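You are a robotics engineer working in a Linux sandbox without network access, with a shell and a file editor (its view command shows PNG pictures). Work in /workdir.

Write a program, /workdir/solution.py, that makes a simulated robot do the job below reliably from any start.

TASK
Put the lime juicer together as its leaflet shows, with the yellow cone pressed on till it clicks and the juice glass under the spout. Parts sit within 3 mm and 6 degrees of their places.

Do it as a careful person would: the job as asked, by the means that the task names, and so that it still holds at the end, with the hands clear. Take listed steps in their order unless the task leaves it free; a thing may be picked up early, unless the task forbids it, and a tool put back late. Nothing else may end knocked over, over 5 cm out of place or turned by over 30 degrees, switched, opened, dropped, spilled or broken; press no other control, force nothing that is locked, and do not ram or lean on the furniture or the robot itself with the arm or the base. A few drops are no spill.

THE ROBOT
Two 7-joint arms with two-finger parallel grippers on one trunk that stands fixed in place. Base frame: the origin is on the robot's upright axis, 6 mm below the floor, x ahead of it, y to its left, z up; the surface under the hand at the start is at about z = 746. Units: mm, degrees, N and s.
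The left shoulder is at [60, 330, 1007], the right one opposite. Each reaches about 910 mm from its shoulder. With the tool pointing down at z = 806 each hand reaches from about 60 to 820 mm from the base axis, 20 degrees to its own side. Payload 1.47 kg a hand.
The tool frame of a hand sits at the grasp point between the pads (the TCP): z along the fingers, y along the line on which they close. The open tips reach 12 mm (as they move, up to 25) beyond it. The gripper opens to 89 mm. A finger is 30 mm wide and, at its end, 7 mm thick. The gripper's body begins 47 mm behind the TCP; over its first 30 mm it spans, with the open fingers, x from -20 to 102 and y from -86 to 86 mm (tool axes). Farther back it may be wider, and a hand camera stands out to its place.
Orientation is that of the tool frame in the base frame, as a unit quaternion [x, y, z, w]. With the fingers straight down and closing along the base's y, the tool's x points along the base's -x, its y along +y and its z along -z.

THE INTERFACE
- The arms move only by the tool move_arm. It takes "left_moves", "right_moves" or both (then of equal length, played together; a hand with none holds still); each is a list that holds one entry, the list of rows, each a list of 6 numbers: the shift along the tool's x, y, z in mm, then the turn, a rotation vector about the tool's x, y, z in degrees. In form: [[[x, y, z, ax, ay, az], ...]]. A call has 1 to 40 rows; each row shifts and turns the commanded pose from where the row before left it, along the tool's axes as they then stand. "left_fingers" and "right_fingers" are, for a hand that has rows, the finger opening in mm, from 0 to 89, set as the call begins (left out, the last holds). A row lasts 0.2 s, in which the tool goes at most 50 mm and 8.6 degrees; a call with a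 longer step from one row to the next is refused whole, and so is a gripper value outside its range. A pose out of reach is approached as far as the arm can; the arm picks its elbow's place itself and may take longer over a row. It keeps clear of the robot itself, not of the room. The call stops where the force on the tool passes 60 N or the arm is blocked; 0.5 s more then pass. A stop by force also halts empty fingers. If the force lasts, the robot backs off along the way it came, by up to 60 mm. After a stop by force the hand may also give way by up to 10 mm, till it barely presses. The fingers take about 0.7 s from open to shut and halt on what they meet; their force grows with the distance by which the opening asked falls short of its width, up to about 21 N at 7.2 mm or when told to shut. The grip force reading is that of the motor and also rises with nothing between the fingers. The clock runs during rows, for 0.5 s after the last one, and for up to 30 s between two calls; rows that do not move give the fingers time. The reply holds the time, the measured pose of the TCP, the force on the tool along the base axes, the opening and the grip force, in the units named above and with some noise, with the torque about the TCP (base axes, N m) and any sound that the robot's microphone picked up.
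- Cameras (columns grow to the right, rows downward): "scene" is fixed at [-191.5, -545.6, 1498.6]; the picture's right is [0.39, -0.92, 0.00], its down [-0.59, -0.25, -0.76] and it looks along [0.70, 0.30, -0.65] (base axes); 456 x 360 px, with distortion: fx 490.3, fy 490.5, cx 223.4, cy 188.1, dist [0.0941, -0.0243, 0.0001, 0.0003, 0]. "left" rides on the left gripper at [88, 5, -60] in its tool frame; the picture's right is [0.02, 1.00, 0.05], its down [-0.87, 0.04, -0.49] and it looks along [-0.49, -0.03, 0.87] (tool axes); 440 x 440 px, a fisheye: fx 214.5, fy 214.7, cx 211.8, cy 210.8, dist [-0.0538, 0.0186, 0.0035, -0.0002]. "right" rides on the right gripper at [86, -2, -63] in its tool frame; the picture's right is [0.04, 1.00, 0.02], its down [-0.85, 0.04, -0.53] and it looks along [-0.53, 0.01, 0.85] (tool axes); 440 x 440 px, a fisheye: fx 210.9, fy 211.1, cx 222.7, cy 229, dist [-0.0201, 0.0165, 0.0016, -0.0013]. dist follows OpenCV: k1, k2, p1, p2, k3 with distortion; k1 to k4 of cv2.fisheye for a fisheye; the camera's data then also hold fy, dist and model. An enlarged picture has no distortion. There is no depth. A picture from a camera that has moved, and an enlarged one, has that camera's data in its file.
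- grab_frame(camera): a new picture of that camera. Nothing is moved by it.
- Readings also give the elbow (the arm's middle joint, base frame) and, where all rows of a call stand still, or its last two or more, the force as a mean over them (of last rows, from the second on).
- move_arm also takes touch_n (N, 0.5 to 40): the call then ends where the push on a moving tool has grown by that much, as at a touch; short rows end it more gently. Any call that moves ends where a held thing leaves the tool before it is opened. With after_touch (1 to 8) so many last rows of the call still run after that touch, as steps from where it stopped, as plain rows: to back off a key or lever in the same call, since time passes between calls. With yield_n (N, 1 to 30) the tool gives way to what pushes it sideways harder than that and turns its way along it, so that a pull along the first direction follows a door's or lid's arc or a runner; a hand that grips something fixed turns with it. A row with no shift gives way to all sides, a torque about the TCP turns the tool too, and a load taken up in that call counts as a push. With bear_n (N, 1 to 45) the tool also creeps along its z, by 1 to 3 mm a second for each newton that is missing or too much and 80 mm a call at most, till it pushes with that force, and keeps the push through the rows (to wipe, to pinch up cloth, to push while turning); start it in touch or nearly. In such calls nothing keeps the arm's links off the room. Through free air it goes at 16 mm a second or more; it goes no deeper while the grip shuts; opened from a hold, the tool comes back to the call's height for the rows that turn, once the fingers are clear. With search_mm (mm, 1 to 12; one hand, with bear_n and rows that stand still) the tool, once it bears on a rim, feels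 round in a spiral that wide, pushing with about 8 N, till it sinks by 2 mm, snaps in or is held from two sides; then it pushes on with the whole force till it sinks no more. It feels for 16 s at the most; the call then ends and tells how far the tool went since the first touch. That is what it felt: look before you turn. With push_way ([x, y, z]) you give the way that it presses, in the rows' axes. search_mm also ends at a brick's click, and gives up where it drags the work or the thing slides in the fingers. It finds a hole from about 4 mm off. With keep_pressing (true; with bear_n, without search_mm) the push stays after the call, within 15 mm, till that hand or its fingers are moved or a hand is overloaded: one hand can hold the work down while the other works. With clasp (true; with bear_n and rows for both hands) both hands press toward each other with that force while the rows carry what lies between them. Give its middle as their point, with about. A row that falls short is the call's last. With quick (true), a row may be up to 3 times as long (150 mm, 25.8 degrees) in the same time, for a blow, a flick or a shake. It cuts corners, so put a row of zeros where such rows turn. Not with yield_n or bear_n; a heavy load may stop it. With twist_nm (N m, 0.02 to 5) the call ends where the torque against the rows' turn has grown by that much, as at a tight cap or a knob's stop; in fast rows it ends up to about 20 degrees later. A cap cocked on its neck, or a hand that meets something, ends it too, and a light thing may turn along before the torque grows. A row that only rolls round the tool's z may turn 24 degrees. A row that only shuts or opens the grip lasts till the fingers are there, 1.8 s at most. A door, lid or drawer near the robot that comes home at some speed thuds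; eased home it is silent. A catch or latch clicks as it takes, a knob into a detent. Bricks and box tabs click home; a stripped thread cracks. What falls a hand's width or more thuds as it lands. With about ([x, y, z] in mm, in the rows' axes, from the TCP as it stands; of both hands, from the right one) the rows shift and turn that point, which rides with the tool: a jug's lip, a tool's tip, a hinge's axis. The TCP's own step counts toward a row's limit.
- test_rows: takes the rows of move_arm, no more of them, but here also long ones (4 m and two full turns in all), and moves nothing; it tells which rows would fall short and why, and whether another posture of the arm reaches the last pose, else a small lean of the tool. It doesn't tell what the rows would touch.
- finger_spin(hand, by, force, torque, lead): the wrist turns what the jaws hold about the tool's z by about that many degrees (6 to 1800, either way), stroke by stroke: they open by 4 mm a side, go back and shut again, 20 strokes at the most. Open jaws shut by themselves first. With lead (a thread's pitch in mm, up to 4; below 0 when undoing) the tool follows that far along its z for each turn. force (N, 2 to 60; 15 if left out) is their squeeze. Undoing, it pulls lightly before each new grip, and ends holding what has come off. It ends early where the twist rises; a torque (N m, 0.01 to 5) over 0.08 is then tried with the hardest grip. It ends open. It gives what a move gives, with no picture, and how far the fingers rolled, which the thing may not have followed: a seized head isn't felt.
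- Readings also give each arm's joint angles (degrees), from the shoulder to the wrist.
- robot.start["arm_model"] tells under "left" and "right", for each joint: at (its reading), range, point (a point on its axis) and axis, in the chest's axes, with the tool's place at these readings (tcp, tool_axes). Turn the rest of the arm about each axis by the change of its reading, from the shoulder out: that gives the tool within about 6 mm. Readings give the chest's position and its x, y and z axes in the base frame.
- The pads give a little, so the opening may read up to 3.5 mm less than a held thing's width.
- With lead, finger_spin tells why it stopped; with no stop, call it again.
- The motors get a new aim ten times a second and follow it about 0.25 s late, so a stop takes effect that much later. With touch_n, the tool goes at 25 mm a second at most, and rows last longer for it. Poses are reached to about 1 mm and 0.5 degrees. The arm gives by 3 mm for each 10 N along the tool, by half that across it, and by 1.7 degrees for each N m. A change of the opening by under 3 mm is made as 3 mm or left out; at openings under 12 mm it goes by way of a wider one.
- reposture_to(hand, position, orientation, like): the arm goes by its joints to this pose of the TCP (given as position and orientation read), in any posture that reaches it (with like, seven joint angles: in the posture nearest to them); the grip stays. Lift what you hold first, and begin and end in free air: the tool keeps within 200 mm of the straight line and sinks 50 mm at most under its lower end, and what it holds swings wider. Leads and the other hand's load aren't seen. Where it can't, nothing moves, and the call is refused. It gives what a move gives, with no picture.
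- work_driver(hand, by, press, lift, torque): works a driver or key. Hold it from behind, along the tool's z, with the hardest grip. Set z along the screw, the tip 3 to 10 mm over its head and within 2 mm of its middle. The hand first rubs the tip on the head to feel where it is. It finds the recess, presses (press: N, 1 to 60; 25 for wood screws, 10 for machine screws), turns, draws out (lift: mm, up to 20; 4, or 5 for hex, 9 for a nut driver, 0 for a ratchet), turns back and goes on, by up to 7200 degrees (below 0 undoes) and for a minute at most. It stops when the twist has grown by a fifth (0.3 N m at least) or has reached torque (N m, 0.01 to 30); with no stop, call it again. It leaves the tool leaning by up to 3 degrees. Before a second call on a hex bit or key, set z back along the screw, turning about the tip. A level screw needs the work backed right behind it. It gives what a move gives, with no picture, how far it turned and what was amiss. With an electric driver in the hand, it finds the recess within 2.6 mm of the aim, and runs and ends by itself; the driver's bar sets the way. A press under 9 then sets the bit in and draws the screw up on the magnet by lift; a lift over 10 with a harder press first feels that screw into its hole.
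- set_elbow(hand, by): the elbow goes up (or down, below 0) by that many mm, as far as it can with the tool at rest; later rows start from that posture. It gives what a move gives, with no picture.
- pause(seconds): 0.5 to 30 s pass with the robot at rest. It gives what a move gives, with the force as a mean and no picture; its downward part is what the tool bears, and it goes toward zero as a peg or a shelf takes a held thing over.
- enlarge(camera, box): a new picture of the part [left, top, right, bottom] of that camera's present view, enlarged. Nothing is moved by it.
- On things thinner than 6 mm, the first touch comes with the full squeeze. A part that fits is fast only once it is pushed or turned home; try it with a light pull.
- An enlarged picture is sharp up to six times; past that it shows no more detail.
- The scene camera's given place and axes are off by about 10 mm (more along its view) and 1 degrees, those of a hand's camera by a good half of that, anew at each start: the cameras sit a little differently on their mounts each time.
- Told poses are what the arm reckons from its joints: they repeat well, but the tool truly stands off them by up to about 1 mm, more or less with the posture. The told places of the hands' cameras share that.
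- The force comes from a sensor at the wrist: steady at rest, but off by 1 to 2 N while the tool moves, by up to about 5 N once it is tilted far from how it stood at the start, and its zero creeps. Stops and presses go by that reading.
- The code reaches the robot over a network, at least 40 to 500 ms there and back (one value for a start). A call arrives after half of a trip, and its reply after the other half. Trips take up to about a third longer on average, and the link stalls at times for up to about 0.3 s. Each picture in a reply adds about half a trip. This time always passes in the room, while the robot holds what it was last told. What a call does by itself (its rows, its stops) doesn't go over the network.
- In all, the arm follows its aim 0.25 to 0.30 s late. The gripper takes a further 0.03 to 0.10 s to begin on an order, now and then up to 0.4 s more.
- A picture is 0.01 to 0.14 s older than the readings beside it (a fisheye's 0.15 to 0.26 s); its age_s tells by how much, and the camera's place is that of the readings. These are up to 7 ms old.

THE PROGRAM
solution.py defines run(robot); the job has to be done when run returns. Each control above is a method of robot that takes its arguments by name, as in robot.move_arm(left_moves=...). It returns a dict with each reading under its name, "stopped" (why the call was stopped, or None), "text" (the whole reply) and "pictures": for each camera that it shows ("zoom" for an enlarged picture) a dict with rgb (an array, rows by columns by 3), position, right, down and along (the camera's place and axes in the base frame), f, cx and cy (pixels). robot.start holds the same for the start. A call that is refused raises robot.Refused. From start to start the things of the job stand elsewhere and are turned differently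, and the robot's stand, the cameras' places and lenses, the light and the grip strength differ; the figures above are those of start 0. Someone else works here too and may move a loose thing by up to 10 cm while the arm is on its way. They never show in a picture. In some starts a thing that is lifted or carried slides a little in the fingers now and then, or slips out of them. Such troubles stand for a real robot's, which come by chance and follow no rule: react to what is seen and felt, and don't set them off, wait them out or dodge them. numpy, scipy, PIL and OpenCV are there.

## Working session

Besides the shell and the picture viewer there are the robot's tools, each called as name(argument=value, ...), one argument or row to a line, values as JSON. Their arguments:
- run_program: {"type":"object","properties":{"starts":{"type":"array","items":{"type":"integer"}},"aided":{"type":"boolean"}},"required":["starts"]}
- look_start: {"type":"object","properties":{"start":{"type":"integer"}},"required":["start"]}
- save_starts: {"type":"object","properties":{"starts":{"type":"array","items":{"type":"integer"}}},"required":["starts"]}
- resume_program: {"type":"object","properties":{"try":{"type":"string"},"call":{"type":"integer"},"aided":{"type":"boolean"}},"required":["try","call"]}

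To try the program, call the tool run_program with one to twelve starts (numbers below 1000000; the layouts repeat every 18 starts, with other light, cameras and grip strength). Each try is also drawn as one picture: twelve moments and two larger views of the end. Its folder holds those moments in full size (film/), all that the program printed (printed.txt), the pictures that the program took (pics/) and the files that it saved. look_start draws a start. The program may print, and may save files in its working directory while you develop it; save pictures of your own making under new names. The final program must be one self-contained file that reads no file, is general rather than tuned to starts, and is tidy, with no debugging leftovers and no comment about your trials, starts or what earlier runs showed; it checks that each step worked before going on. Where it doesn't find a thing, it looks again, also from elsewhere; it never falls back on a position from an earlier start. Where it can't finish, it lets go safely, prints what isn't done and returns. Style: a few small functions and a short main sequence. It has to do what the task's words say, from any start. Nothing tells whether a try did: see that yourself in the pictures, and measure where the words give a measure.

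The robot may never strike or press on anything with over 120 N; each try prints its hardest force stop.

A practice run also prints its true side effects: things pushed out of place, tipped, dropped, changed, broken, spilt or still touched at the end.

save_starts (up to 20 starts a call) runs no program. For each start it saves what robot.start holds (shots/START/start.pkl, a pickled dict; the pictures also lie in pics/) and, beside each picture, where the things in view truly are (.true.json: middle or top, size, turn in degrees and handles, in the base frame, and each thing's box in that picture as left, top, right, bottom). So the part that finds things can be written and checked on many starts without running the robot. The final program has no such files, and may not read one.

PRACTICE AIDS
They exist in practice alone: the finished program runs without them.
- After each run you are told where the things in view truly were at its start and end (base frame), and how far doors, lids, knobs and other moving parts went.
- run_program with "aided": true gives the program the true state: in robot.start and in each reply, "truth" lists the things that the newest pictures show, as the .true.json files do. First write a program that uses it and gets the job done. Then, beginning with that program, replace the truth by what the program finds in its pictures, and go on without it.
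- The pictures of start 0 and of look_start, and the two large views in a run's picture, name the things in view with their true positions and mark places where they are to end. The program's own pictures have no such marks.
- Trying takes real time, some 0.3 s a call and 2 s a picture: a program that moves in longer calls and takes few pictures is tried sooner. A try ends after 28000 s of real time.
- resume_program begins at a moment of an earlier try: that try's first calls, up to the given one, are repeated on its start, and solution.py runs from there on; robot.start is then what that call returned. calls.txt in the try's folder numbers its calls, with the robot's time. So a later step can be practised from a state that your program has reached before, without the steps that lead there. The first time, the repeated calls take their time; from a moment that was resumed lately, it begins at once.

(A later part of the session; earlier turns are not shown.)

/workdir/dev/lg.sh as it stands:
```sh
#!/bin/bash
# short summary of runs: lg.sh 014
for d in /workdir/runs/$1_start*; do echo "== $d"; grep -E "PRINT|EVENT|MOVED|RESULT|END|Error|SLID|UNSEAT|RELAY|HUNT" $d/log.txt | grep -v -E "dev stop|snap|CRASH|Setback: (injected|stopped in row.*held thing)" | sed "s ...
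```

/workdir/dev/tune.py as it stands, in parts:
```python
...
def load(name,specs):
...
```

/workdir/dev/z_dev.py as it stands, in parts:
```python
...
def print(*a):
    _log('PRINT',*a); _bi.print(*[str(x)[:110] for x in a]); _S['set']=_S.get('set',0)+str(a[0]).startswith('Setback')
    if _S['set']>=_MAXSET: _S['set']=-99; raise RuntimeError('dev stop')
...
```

```bash
cd /workdir && dev/lg.sh 025 190
```

```text
== /workdir/runs/025_start24
[71 146s] EVENT DROP drip grid [607.4, -207.9, 926.1] o 0.0
[102 237s] HUNT drip grid v30 0.93 [ 609.7 -218.9  752. ] h73.7 t0.0 ERR [ 0.7 -0.9 -0.4] yaw -1.3 truetilt 0
[130 283s] EVENT DROP drive spindle [593.5, 15.7, 959.9] o 0.0
[140 301s] UNSEATED drive spindle [12.1  0.2 10.9] t0.6
[159 361s] HUNT drive spindle v48 0.69 [592.8  17.1 859.3] h-7.2 t0.4 ERR [ 0.6  0.2 -1.7] yaw 10.8 truetilt 0
[163 396s] UNSEATED drive spindle [12.9  0.7 11.5] t0.9
[212 475s] EVENT ['stopped in row 7 (left hand): the held thing left the tool
[215 475s] EVENT DROP juice bowl [649.1, 167.8, 879.7] o 0.0
[244 553s] HUNT juice bowl v72 0.92 [648.7 169.8 752. ] h-119.7 t0.0 ERR [ 0.3 -0.1 -0.1] yaw 0.3 truetilt 0
[270 602s] EVENT DROP pulp sieve [582.2, -180.1, 859.2] o 0.0
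[302 682s] HUNT pulp sieve v89 0.95 [ 587.8 -131.9  752. ] h-7.3 t0.0 ERR [ 0.8 -0.9 -0.7] yaw 0.0 truetilt 0
[328 726s] EVENT DROP small cone [705.1, 257.2, 1007.3] o 0.0
[360 796s] HUNT yellow cone v106 0.88 [703.2 269.1 777. ] h-114.0 t119.2 ERR [ 0.5 -0.3 -1. ] yaw 0.0 truetilt 119
[360 796s] PLAN RELAY yellow cone left cost 59.8 | psi 30 lean 29 str 468 | psi 27 lean 0 str 537 crowd [0. 0.]
[368 842s] PRINT Setback: the fingers missed the yellow cone.
[400 906s] HUNT yellow cone v119 0.90 [709.1 264.1 777.3] h-57.7 t125.5 ERR [-0.1  0.3 -2.4] yaw 0.0 truetilt 121
[400 906s] PLAN RELAY yellow cone left cost 67.3 | psi -142 lean 10 str 588 | psi -84 lean 45 str 541 crowd [0. 0.]
[408 957s] PRINT Setback: the fingers missed the yellow cone.
[411 962s] EVENT ['heard: thud']
[440 1022s] HUNT yellow cone v132 0.48 [633.5 374.3 752.8] h6.7 t57.1 ERR [  42.   362.1 -141.2] yaw 0.0 truetilt 121
[443 1059s] PRINT Setback: the yellow cone is not where it should be.
[446 1059s] RESULT BAD 3 cup 0.8 grid 1.2/-1 spindle 1.7/0/t4 glass 1.7 bowl 0.9/-1 sieve 0.8 cone 23.0/t121 cone 295.0 cover 311.3
[446 1059s] END cpu 296 views 137 low elbow 1150.9
== /workdir/runs/025_start25
[120 231s] EVENT DROP juice bowl [523.3, 258.0, 960.4] o 0.0
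[150 310s] HUNT juice bowl v41 0.94 [519.7 257.1 746.4] h-22.7 t0.0 ERR [-0.7  0.2 -0.6] yaw -0.7 truetilt 0
[155 324s] PRINT Setback: the fingers met something on their way to the juice bowl.
[183 398s] HUNT juice bowl v54 0.92 [484.9 200.2 746.4] h-22.8 t0.0 ERR [-0.7  0.  -0.6] yaw 0.2 truetilt 0
[211 451s] EVENT DROP pulp sieve [555.5, 5.0, 999.2] o 0.0
[222 471s] UNSEATED juice glass [ 5.3  0.3 -0. ] t0.0
[241 525s] HUNT juice glass v72 0.35 [518.4  91.7 909.7] h35.5 t70.6 ERR [ 32.5  66.1 116.3] yaw 0.0 truetilt 0
[245 564s] PRINT Setback: the juice glass is not where it should be.
[254 578s] UNSEATED juice glass [ 5.2 -0.  -0. ] t0.0
[273 627s] HUNT juice glass v85 0.42 [630.4  27.6 913.8] h16.9 t36.0 ERR [188.5 -26.9 137. ] yaw 0.0 truetilt 0
[277 666s] PRINT Setback: the juice glass is not where it should be.
[286 681s] UNSEATED juice glass [ 5.2  0.  -0. ] t0.0
[305 732s] HUNT juice glass v98 0.35 [582.7 100.4 922. ] h0.3 t53.4 ERR [131.3  79.7 137.8] yaw 0.0 truetilt 0
[308 769s] PRINT Setback: the juice glass is not where it should be.
[311 769s] RESULT BAD 4 cup 2.3 grid 1.5/-2 spindle 1.6/2/t2 glass 1.5 bowl 1.4/0 sieve 30.2/t7 cone 348.2 cone 295.1 cover 318.5
[311 769s] END cpu 280 views 103 low elbow 1185.0
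== /workdir/runs/025_start27
[69 158s] EVENT DROP drip grid [584.5, -206.4, 921.6] o 0.0
[100 255s] HUNT drip grid v29 0.97 [ 594.  -218.   744.7] h83.1 t0.0 ERR [1.  0.  0.6] yaw -1.9 truetilt 0
[126 302s] EVENT DROP drive spindle [399.1, 108.5, 850.5] o 0.0
[156 387s] HUNT drive spindle v46 0.69 [398.1 108.2 737.9] h0.7 t0.0 ERR [ 1.1 -0.8  1.3] yaw 0.7 truetilt 0
[199 493s] EVENT DROP juice bowl [542.7, 163.9, 840.7] o 0.0
[229 581s] HUNT juice bowl v67 0.94 [545.6 163.3 744.7] h-8.4 t0.0 ERR [ 1.  -0.2  0.6] yaw 0.6 truetilt 0
[257 641s] EVENT DROP pulp sieve [533.7, -45.2, 995.5] o 0.0
[277 681s] EVENT DROP small cone [582.5, 284.8, 987.3] o 0.0
[307 754s] HUNT yellow cone v90 0.92 [584.4 282.7 744.7] h0.7 t0.0 ERR [0.4 0.7 1.1] yaw 0.0 truetilt 0
[377 900s] PRINT The juicer is together.
[380 900s] RESULT BAD 1 cup 0.6 grid 1.8/-1 spindle 1.3/-1 glass 1.5 bowl 2.1/2 sieve 3.4 cone 1.5 cone 2.3 cover 2.3
[380 900s] END cpu 170 views 111 low elbow 1177.1
== /workdir/runs/025_start28
[58 135s] EVENT DROP drip cup [464.0, 24.8, 793.5] o 56.9
[105 218s] EVENT DROP juice glass [489.1, -61.6, 965.0] o 0.0
[105 224s] TRUTH MOVED large cone [438.0, -163.0, 778.0] [426.0, -183.0, 778.0] yaw -153.0 -162.0 tilt 0
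[117 244s] UNSEATED juice glass [6.5 1.8 0. ] t0.0
[137 309s] HUNT juice glass v37 0.50 [ 499.8 -100.7  773.6] h-25.0 t85.3 ERR [-0.1 -0.7  0.3] yaw 0.0 truetilt 86
[143 356s] TRUTH MOVED large cone [427.0, -183.0, 778.0] [427.0, -188.0, 778.0] yaw -162.0 -163.0 tilt 0
[178 425s] EVENT ['stopped in row 9 (right hand): the held thing left the tool
[181 425s] EVENT DROP pulp sieve [597.9, -187.6, 944.9] o 0.0
[212 505s] HUNT pulp sieve v58 0.97 [ 597.6 -163.2  753.6] h-0.8 t0.0 ERR [-0.4 -0.2  0.1] yaw 0.0 truetilt 0
[289 655s] PRINT The juicer is together.
[292 655s] RESULT OK cup 0.5 grid 0.9/0 spindle 0.7/-5 glass 0.6 bowl 1.5/-1 sieve 1.5 cone 0.9 cone 0.7 cover 1.5
[292 655s] END cpu 138 views 82 low elbow 1208.9
== /workdir/runs/025_start29
[71 162s] EVENT DROP drip grid [491.2, -157.9, 931.8] o 0.0
[71 169s] TRUTH MOVED pulp sieve [482.0, -132.0, 768.0] [485.0, -137.0, 768.0] yaw -172.0 -172.0 tilt 0
[102 260s] HUNT drip grid v30 0.86 [ 483.9 -130.9  757.5] h-46.9 t0.0 ERR [-0.1  0.1  0.4] yaw -1.9 truetilt 0
[112 282s] SLID drip grid v36 slid/firm/used [0.81, 0.73, 0.83] change [-2.3 -0.2  2.5  0.  -0.9  4.4] [383.6  39.3 796.1] h167.3 t0.9 ERR [ 1.5 -0.7 -2. ] yaw 0.3 truetilt 1
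[128 309s] EVENT DROP drive spindle [458.5, 29.6, 988.5] o 0.0
[157 397s] HUNT drive spindle v47 0.45 [486.6  37.5 873.8] h38.2 t84.5 ERR [ 0.2 -0.4 -0.4] yaw 6.2 truetilt 84
[165 434s] HUNT drive spindle v51 0.53 [487.   37.8 873.9] h39.1 t85.5 ERR [ 0.1 -0.5 -0.7] yaw 7.1 truetilt 84
[169 468s] UNSEATED drive spindle [ -8.6 -11.9  21.6] t85.7
[192 516s] SLID juice glass v61 slid/firm/used [0.58, 0.19, 0.58] change [ 4.5  0.  11.6  1.  -0.4 -0. ] [375.5  42.3 788.2] h31.8 t1.3 ERR [-1.3  1.   1.7] yaw 0.0 truetilt 2
[236 604s] PRINT Setback: the yellow cone is not where it should be.
[266 679s] HUNT yellow cone v80 0.91 [ 370.2 -113.6  753.5] h-4.9 t0.0 ERR [ 0.2  0.4 -0.2] yaw 0.0 truetilt 0
[341 837s] PRINT The juicer is together.
[344 837s] RESULT OK cup 1.4 grid 2.2/-1 spindle 0.6/0 glass 1.1 bowl 1.4/0 sieve 0.8 cone 0.7 cone 0.6 cover 1.8
[344 837s] END cpu 162 views 101 low elbow 1180.0
== /workdir/runs/025_start30
[57 135s] EVENT DROP drip cup [402.1, -127.7, 790.8] o 0.0
[95 206s] EVENT DROP drive spindle [394.0, -18.1, 816.8] o 0.0
[125 292s] HUNT drive spindle v37 0.70 [393.8 -17.9 734.1] h-5.7 t0.0 ERR [0.8 0.1 0. ] yaw -5.7 truetilt 0
[146 358s] PRINT Setback: the juice glass is not where it should be.
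[156 372s] UNSEATED juice glass [ 5.8 -1.8  0. ] t0.0
[175 437s] HUNT juice glass v54 0.79 [ 431.3 -302.1  740.9] h-5.7 t0.0 ERR [ 0.3  0.9 -0. ] yaw 0.0 truetilt 0
[184 453s] EVENT DROP juice glass [424.3, -210.9, 947.0] o 0.0
[195 474s] UNSEATED juice glass [-3.2 -4.4  0. ] t0.0
[213 537s] HUNT juice glass v67 0.80 [ 428.2 -256.8  740.9] h-5.7 t0.0 ERR [ 0.2  0.2 -0. ] yaw 0.0 truetilt 0
[222 560s] TRUTH MOVED juicer base [456.0, -148.0, 798.0] [472.0, -161.0, 799.0] yaw -112.0 -109.0 tilt 0
[222 560s] TRUTH MOVED drip cup [406.0, -127.0, 754.0] [420.0, -143.0, 754.0] yaw 80.0 83.0 tilt 0
[222 560s] TRUTH MOVED drip grid [405.0, -126.0, 757.0] [420.0, -142.0, 757.0] yaw -113.0 -111.0 tilt 0
[222 560s] TRUTH MOVED drive spindle [491.0, -161.0, 865.0] [507.0, -174.0, 865.0] yaw -19.0 -18.0 tilt 0
[230 576s] PRINT Setback: the juice glass did not meet its seat.
[240 590s] UNSEATED juice glass [ 4.  -4.2  0. ] t0.0
[243 603s] PRINT Setback: the juice glass is not where it should be.
[253 617s] UNSEATED juice glass [-1.6  5.1  0. ] t0.0
[271 678s] HUNT juice glass v87 0.79 [ 437.7 -295.4  740.9] h-5.7 t0.0 ERR [ 0.7  0.6 -0. ] yaw 0.0 truetilt 0
[312 754s] EVENT DROP pulp sieve [601.9, -301.8, 846.5] o 0.0
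[341 830s] HUNT pulp sieve v108 0.94 [ 556.4 -280.1  740.9] h-5.6 t0.0 ERR [ 0.4 -0.1  0.2] yaw 0.0 truetilt 0
[368 880s] EVENT DROP small cone [489.6, -176.5, 974.2] o 0.0
[379 901s] UNSEATED yellow cone [20.9 10.6  4.8] t2.2
[397 948s] HUNT yellow cone v126 0.68 [ 488.1 -176.   885.6] h-7.8 t19.9 ERR [ 0.9  0.5 -0.1] yaw 0.0 truetilt 21
[400 984s] UNSEATED yellow cone [18.2  9.3  4.5] t20.6
[407 998s] SLID yellow cone v132 slid/firm/used [0.8, 0.72, 0.8] change [-1.4  0.5  2.5  0.1  0.9  0. ] [ 505.8 -171.8  918.5] h-49.5 t1.0 ERR [-2.5  2.3 -1.1] yaw 0.0 truetilt 0
[433 1043s] EVENT DROP large cone [368.8, -287.0, 998.2] o 0.0
[435 1052s] EVENT ['stopped (left hand): the force on the tool passed its limit at 99 N (the readings are from after the stop) (hand on the other arm)
[435 1052s] PRINT Setback: stopped (left hand): the force on the tool passed its limit at 99 N (the readings are from after the stop) (hand on the other arm)
[436 1054s] EVENT ['stopped (left hand): the force on the tool passed its limit at 92 N (the readings are from after the stop) (hand on the other arm)
[436 1054s] PRINT Setback: stopped (left hand): the force on the tool passed its limit at 92 N (the readings are from after the stop) (hand on the other arm)
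[437 1056s] EVENT ['stopped (left hand): the force on the tool passed its limit at 96 N (the readings are from after the stop) (hand on the other arm)
[437 1056s] PRINT Setback: stopped (left hand): the force on the tool passed its limit at 96 N (the readings are from after the stop) (hand on the other arm)
[440 1056s] RESULT BAD 3 cup 0.5 grid 1.2/-2 spindle 2.2/0/t4 glass 1.5 bowl 2.1/0 sieve 2.2 cone 5.2/t4 cone 164.2/t179 cover 340.3
[440 1056s] END cpu 234 views 136 low elbow 1114.0
```

```bash
cd /workdir && awk -F'[][ ]' '$2>=422 && $2<=437' runs/025_start30/log.txt | cut -c1-250 | grep -v PRINT; grep -v '   mv' runs/025_start30/log.txt | awk -F'[][ ]' '$2>=213 && $2<=245' | cut -c1-200
```

```text
[422 1023s]  spot juice glass v134 score 0.48 [ 421.1 -141.9  763.6] h20.7 t0.1 ERR [0.1 1.1 0.7] yaw 0.0 truetilt 0
[422 1023s]  spot juicer base v134 score 0.91 [ 508.2 -173.2  740.9] h160.6 t0.0 ERR [ 0.9 -0.  -0.4] yaw -0.4 truetilt 0
[422 1023s]  seated juice glass [-0.4 -0.3 -0. ] t0.1
[422 1023s]  seated juice glass [-0.4 -0.3 -0. ] t0.1
[422 1023s] PLAN orange cone left cost 3.3 | psi -10 lean 7 str 612 | psi -11 lean 7 str 587 crowd [0.  4.5]
[423 1025s]    mv r 5 [418.5, -140.5, 1003.0] F [-0.2, 0.0, 0.3] o 66.1 j [47, -16, -14, 128, -11, 65, -112] e [45, -366, 1302]
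[424 1028s]    mv r rep [389.9, -400.0, 1097.2] F [-0.1, 0.0, 0.1] o 66.1 j [-8, -27, -3, 121, -1, 85, -10] e [-27, -321, 1292]
[425 1031s]    mv l rep [332.2, -281.6, 1003.7] F [-0.3, -0.1, 1.0] o 88.4 j [64, 36, 2, 62, 0, 75, -9] e [152, 135, 1213]
[426 1034s]    mv l 7 [350.4, -326.5, 849.2] F [-0.3, -0.1, 1.0] o 72.5 j [64, 53, 2, 58, -1, 61, -9] e [173, 89, 1140]
[427 1034s]  spot orange cone v135 score 0.93 [ 352.6 -326.4  740.9] h-5.6 t0.0 ERR [ 0.6  0.6 -0.4] yaw 0.0 truetilt 0
[428 1036s]    mv l 2 [350.3, -324.6, 823.2] F [-0.4, -0.2, 0.8] o 72.5 j [64, 54, 2, 61, -1, 57, -9] e [175, 86, 1136]
[429 1041s]    mv l 23 [350.9, -324.9, 768.8] F [-0.2, -0.2, 1.2] o 72.5 j [64, 58, 2, 62, -1, 52, -9] e [178, 79, 1114]
[430 1043s]    mv l 3 [351.0, -324.8, 768.9] F [-0.3, -0.1, 1.3] o 54.5 j [64, 58, 3, 62, -1, 52, -9] e [178, 79, 1114]
[433 1043s] EVENT DROP large cone [368.8, -287.0, 998.2] o 0.0
[433 1050s]    mv l 2 [368.8, -287.0, 998.2] F [-20.8, -25.5, 4.6] o 0.0 j [62, 44, 3, 49, -4, 80, -10] e [167, 114, 1181]
[434 1051s]    mv l 3 [368.8, -287.1, 998.1] F [-20.7, -25.4, 4.6] o 0.0 j [62, 44, 3, 49, -4, 80, -10] e [167, 114, 1181]
[435 1052s]    mv l rep [377.5, -259.9, 1003.3] F [-3.1, -12.2, -4.8] o 0.0 j [63, 44, 3, 46, -10, 87, -12] e [168, 111, 1178]
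[435 1052s] EVENT ['stopped (left hand): the force on the tool passed its limit at 99 N (the readings are from after the stop) (hand on the other arm); the commanded pose is now the measured']
[436 1054s]    mv l rep [388.2, -221.5, 1000.2] F [-4.3, -8.5, -6.0] o 0.0 j [61, 43, 5, 47, -14, 93, -14] e [173, 117, 1181]
[436 1054s] EVENT ['stopped (left hand): the force on the tool passed its limit at 92 N (the readings are from after the stop) (hand on the other arm); the commanded pose is now the measured']
[437 1056s]    mv l rep [424.0, -162.7, 1056.0] F [-1.1, 0.7, 2.4] o 0.0 j [54, 34, 6, 54, -14, 95, -14] e [177, 155, 1218]
[437 1056s] EVENT ['stopped (left hand): the force on the tool passed its limit at 96 N (the readings are from after the stop) (hand on the other arm); the commanded pose is now the measured']
[437 1056s] Traceback (most recent call last):
[213 537s]  search juice glass  v67.. 0.80 cpu 1 [ 428.2 -256.8  740.9] h-5.7 t0.0 ERR [ 0.2  0.2 -0. ] yaw 0.0 truetilt 0
[213 537s] HUNT juice glass v67 0.80 [ 428.2 -256.8  740.9] h-5.7 t0.0 ERR [ 0.2  0.2 -0. ] yaw 0.0 truetilt 0
[213 537s] PLAN juice glass right cost 0.7 | psi 93 lean 7 str 306 | psi 108 lean 7 str 344 crowd [0. 0.]
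[216 546s]  spot juice glass v71 score 0.80 [ 428.2 -256.9  740.9] h-5.7 t0.0 ERR [ 0.2  0.1 -0. ] yaw 0.0 truetilt 0
[221 557s]  spot juicer base v72 score 0.89 [ 491.7 -161.6  740.9] h158.2 t0.0 ERR [1.1 0.4 0.6] yaw 0.2 truetilt 0
[221 557s]  spot drip grid v72 score 0.85 [ 405.5 -126.4  750.4] h157.1 t0.1 ERR [ 0.5 -0.4  0. ] yaw 0.1 truetilt 0
[222 560s] TRUTH MOVED juicer base [456.0, -148.0, 798.0] [472.0, -161.0, 799.0] yaw -112.0 -109.0 tilt 0
[222 560s] TRUTH MOVED drip cup [406.0, -127.0, 754.0] [420.0, -143.0, 754.0] yaw 80.0 83.0 tilt 0
[222 560s] TRUTH MOVED drip grid [405.0, -126.0, 757.0] [420.0, -142.0, 757.0] yaw -113.0 -111.0 tilt 0
[222 560s] TRUTH MOVED drive spindle [491.0, -161.0, 865.0] [507.0, -174.0, 865.0] yaw -19.0 -18.0 tilt 0
[223 560s]  in_hand juice glass v73 slid/firm/used [0.42, 0.39, 0.39] change [-0.1 -0.5 -0.2  0.1  0.1  0. ] [ 405.3 -126.9  786.8] h28.3 t0.2 ERR [ -9.7  11.  -23.2] yaw 0.0 truetilt 38
[230 576s] PRINT Setback: the juice glass did not meet its seat.
[240 590s]  search juicer base  v74.. 0.89 cpu 4 [ 507.7 -173.5  740.9] h161.1 t0.0 ERR [ 0.5 -0.3 -0.4] yaw 0.1 truetilt 0
[240 590s]  search juice glass  v74.. 0.35 cpu 0 [ 418.2 -136.8  763.7] h160.5 t0.0 ERR [-18.8 159.2  22.7] yaw 0.0 truetilt 0
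[240 590s] INSPECT juice glass v74 0.35 [ 418.2 -136.8  763.7] h160.5 t0.0 ERR [-18.8 159.2  22.7] yaw 0.0 truetilt 0
[240 590s] UNSEATED juice glass [ 4.  -4.2  0. ] t0.0
[240 590s]  search drip grid  v74.. 0.73 cpu 0 [ 420.4 -142.1  750.4] h160.5 t0.0 ERR [ 0.4 -0.1  0. ] yaw 1.5 truetilt 0
[240 590s] INSPECT drip grid v74 0.73 [ 420.4 -142.1  750.4] h160.5 t0.0 ERR [ 0.4 -0.1  0. ] yaw 1.5 truetilt 0
[240 590s]  seated drip grid [-0.3 -0.5 -1.3] t0.4
[240 590s]  search drive spindle  v74.. 0.70 cpu 0 [ 507.6 -173.4  836.7] h160.5 t0.0 ERR [0.6 0.6 0.7] yaw -1.5 truetilt 0
[240 590s] INSPECT drive spindle v74 0.70 [ 507.6 -173.4  836.7] h160.5 t0.0 ERR [0.6 0.6 0.7] yaw -1.5 truetilt 0
[240 590s]  seated drive spindle [-0.3  0.5 -0.7] t0.9
[240 590s] PLAN juice glass right cost 0.8 | psi 83 lean 0 str 303 | psi 113 lean 0 str 338 crowd [0.5 0. ]
[243 603s]  spot juice glass v78 score 0.08 [ 421.7 -261.3  740.3] h-5.5 t0.6 ERR [-15.   34.9  -0.7] yaw 0.0 truetilt 0
[243 603s] PRINT Setback: the juice glass is not where it should be.
```

View /workdir/runs/025_start30/film.png

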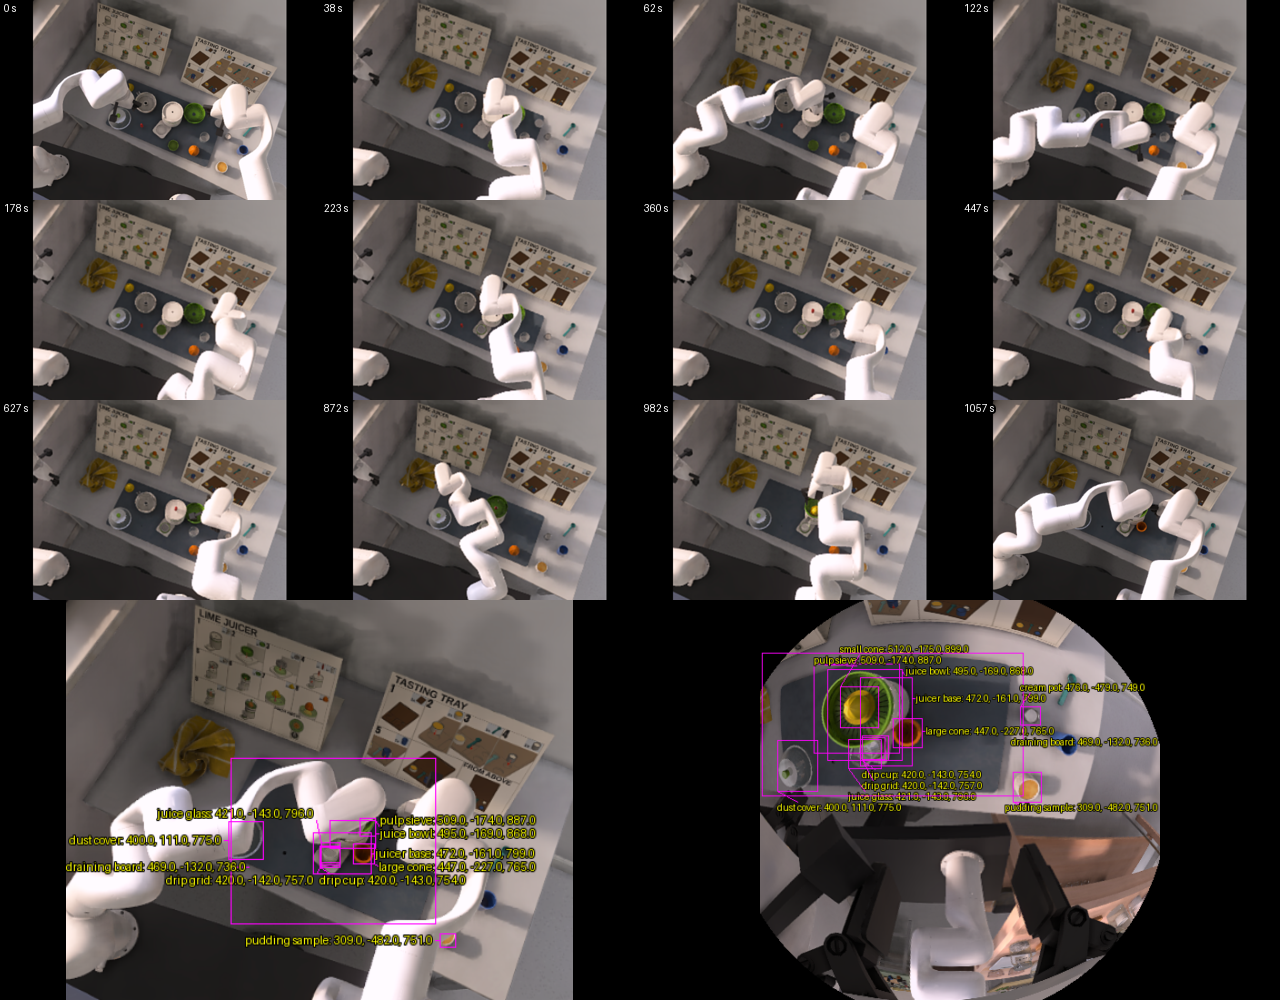

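```bash
cd /workdir && awk -F'[][ ]' '$2>=216 && $2<=231' runs/025_start30/log.txt | grep '  mv' | cut -c1-120; python3 dev/rv.py 025_30:71 72 73 74; python3 - <<'E'
import pickle,numpy as np
L=[];R=[]
for s in range(58):
    d=pickle.load(open(f'/workdir/shots/{s}/start.pkl','rb'));L.append(d['left_position']);R.append(d['right_position'])
L=np.array(L);R=np.array(R);print(L.min(0),L.max(0),R.min(0),R.max(0)); print(L[np.argsort(-L[:,1])[:5]],R[np.argsort(R[:,1])[:5]])
E
```

```text
[217 548s]    mv r 2 [428.7, -259.4, 841.3] F [0.0, 0.0, 0.5] o 65.5 j [7, -5, 0, 145, 10, 40, -104] e [85, -325, 1303]
[218 551s]    mv r 14 [428.6, -259.4, 808.9] F [0.1, 0.1, 0.4] o 65.5 j [7, 0, 0, 147, 12, 34, -105] e [110, -323, 1300]
[219 553s]    mv r 3 [428.9, -259.4, 809.1] F [0.2, 0.1, 0.5] o 48.4 j [7, 0, 0, 147, 12, 34, -105] e [110, -323, 1300]
[220 557s]    mv r 16 [429.9, -144.9, 919.7] F [-1.5, 1.4, 9.8] o 47.6 j [16, -5, 6, 131, 8, 57, -119] e [80, -317, 1304
[222 560s]    mv r 5 [407.6, -128.3, 854.8] F [0.2, -0.1, -0.1] o 47.3 j [18, -1, 8, 138, 9, 45, -117] e [100, -308, 130
[224 562s]    mv r 4 [407.6, -128.5, 835.9] F [0.0, 0.1, -0.1] o 47.3 j [18, 1, 8, 139, 9, 42, -117] e [111, -304, 1299]
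[225 563s]    mv r 5 [407.8, -128.7, 824.5] F [0.2, 0.1, -0.2] o 47.3 j [18, 2, 8, 139, 9, 40, -117] e [118, -302, 1296]
[226 565s]    mv r 3 [407.8, -128.7, 824.4] F [0.1, 0.1, -0.2] o 47.3 j [18, 2, 8, 139, 9, 40, -117] e [118, -302, 1296]
[227 569s]    mv r 18 [429.1, -259.6, 833.6] F [-0.1, 0.0, -0.4] o 47.3 j [8, -4, 0, 146, 10, 39, -104] e [91, -326, 130
[228 573s]    mv r 15 [429.2, -259.4, 798.6] F [0.0, 0.1, -0.1] o 47.3 j [8, 1, 0, 147, 12, 32, -106] e [119, -321, 1298
[229 574s]    mv r 3 [429.2, -259.4, 800.3] F [-0.1, -0.1, 0.4] o 62.3 j [8, 1, 0, 147, 12, 33, -106] e [117, -321, 1299
[230 576s]    mv r 6 [429.9, -259.8, 852.0] F [0.1, -0.2, 0.2] o 62.3 j [8, -6, 0, 144, 10, 43, -104] e [78, -328, 1303]
[231 578s]    mv r 6 [430.3, -259.9, 980.5] F [0.0, 0.0, 0.6] o 62.3 j [4, -17, 2, 132, 8, 66, -101] e [20, -331, 1302]
[ 279.3  -56.9 1037.2] [ 498.2  525.2 1148.9] [ 313.2 -620.4 1029.5] [ 464.4  -81.3 1146.6]
[[ 279.3  525.2 1066. ]
 [ 385.8  255.6 1113.4]
 [ 389.2  251.  1092. ]
 [ 402.   229.5 1083.3]
 [ 410.1  214.4 1083.9]] [[ 335.3 -620.4 1082.1]
 [ 366.9 -525.4 1086.2]
 [ 429.7 -482.7 1094.6]
 [ 442.2 -482.4 1076.3]
 [ 341.9 -476.4 1112. ]]
```

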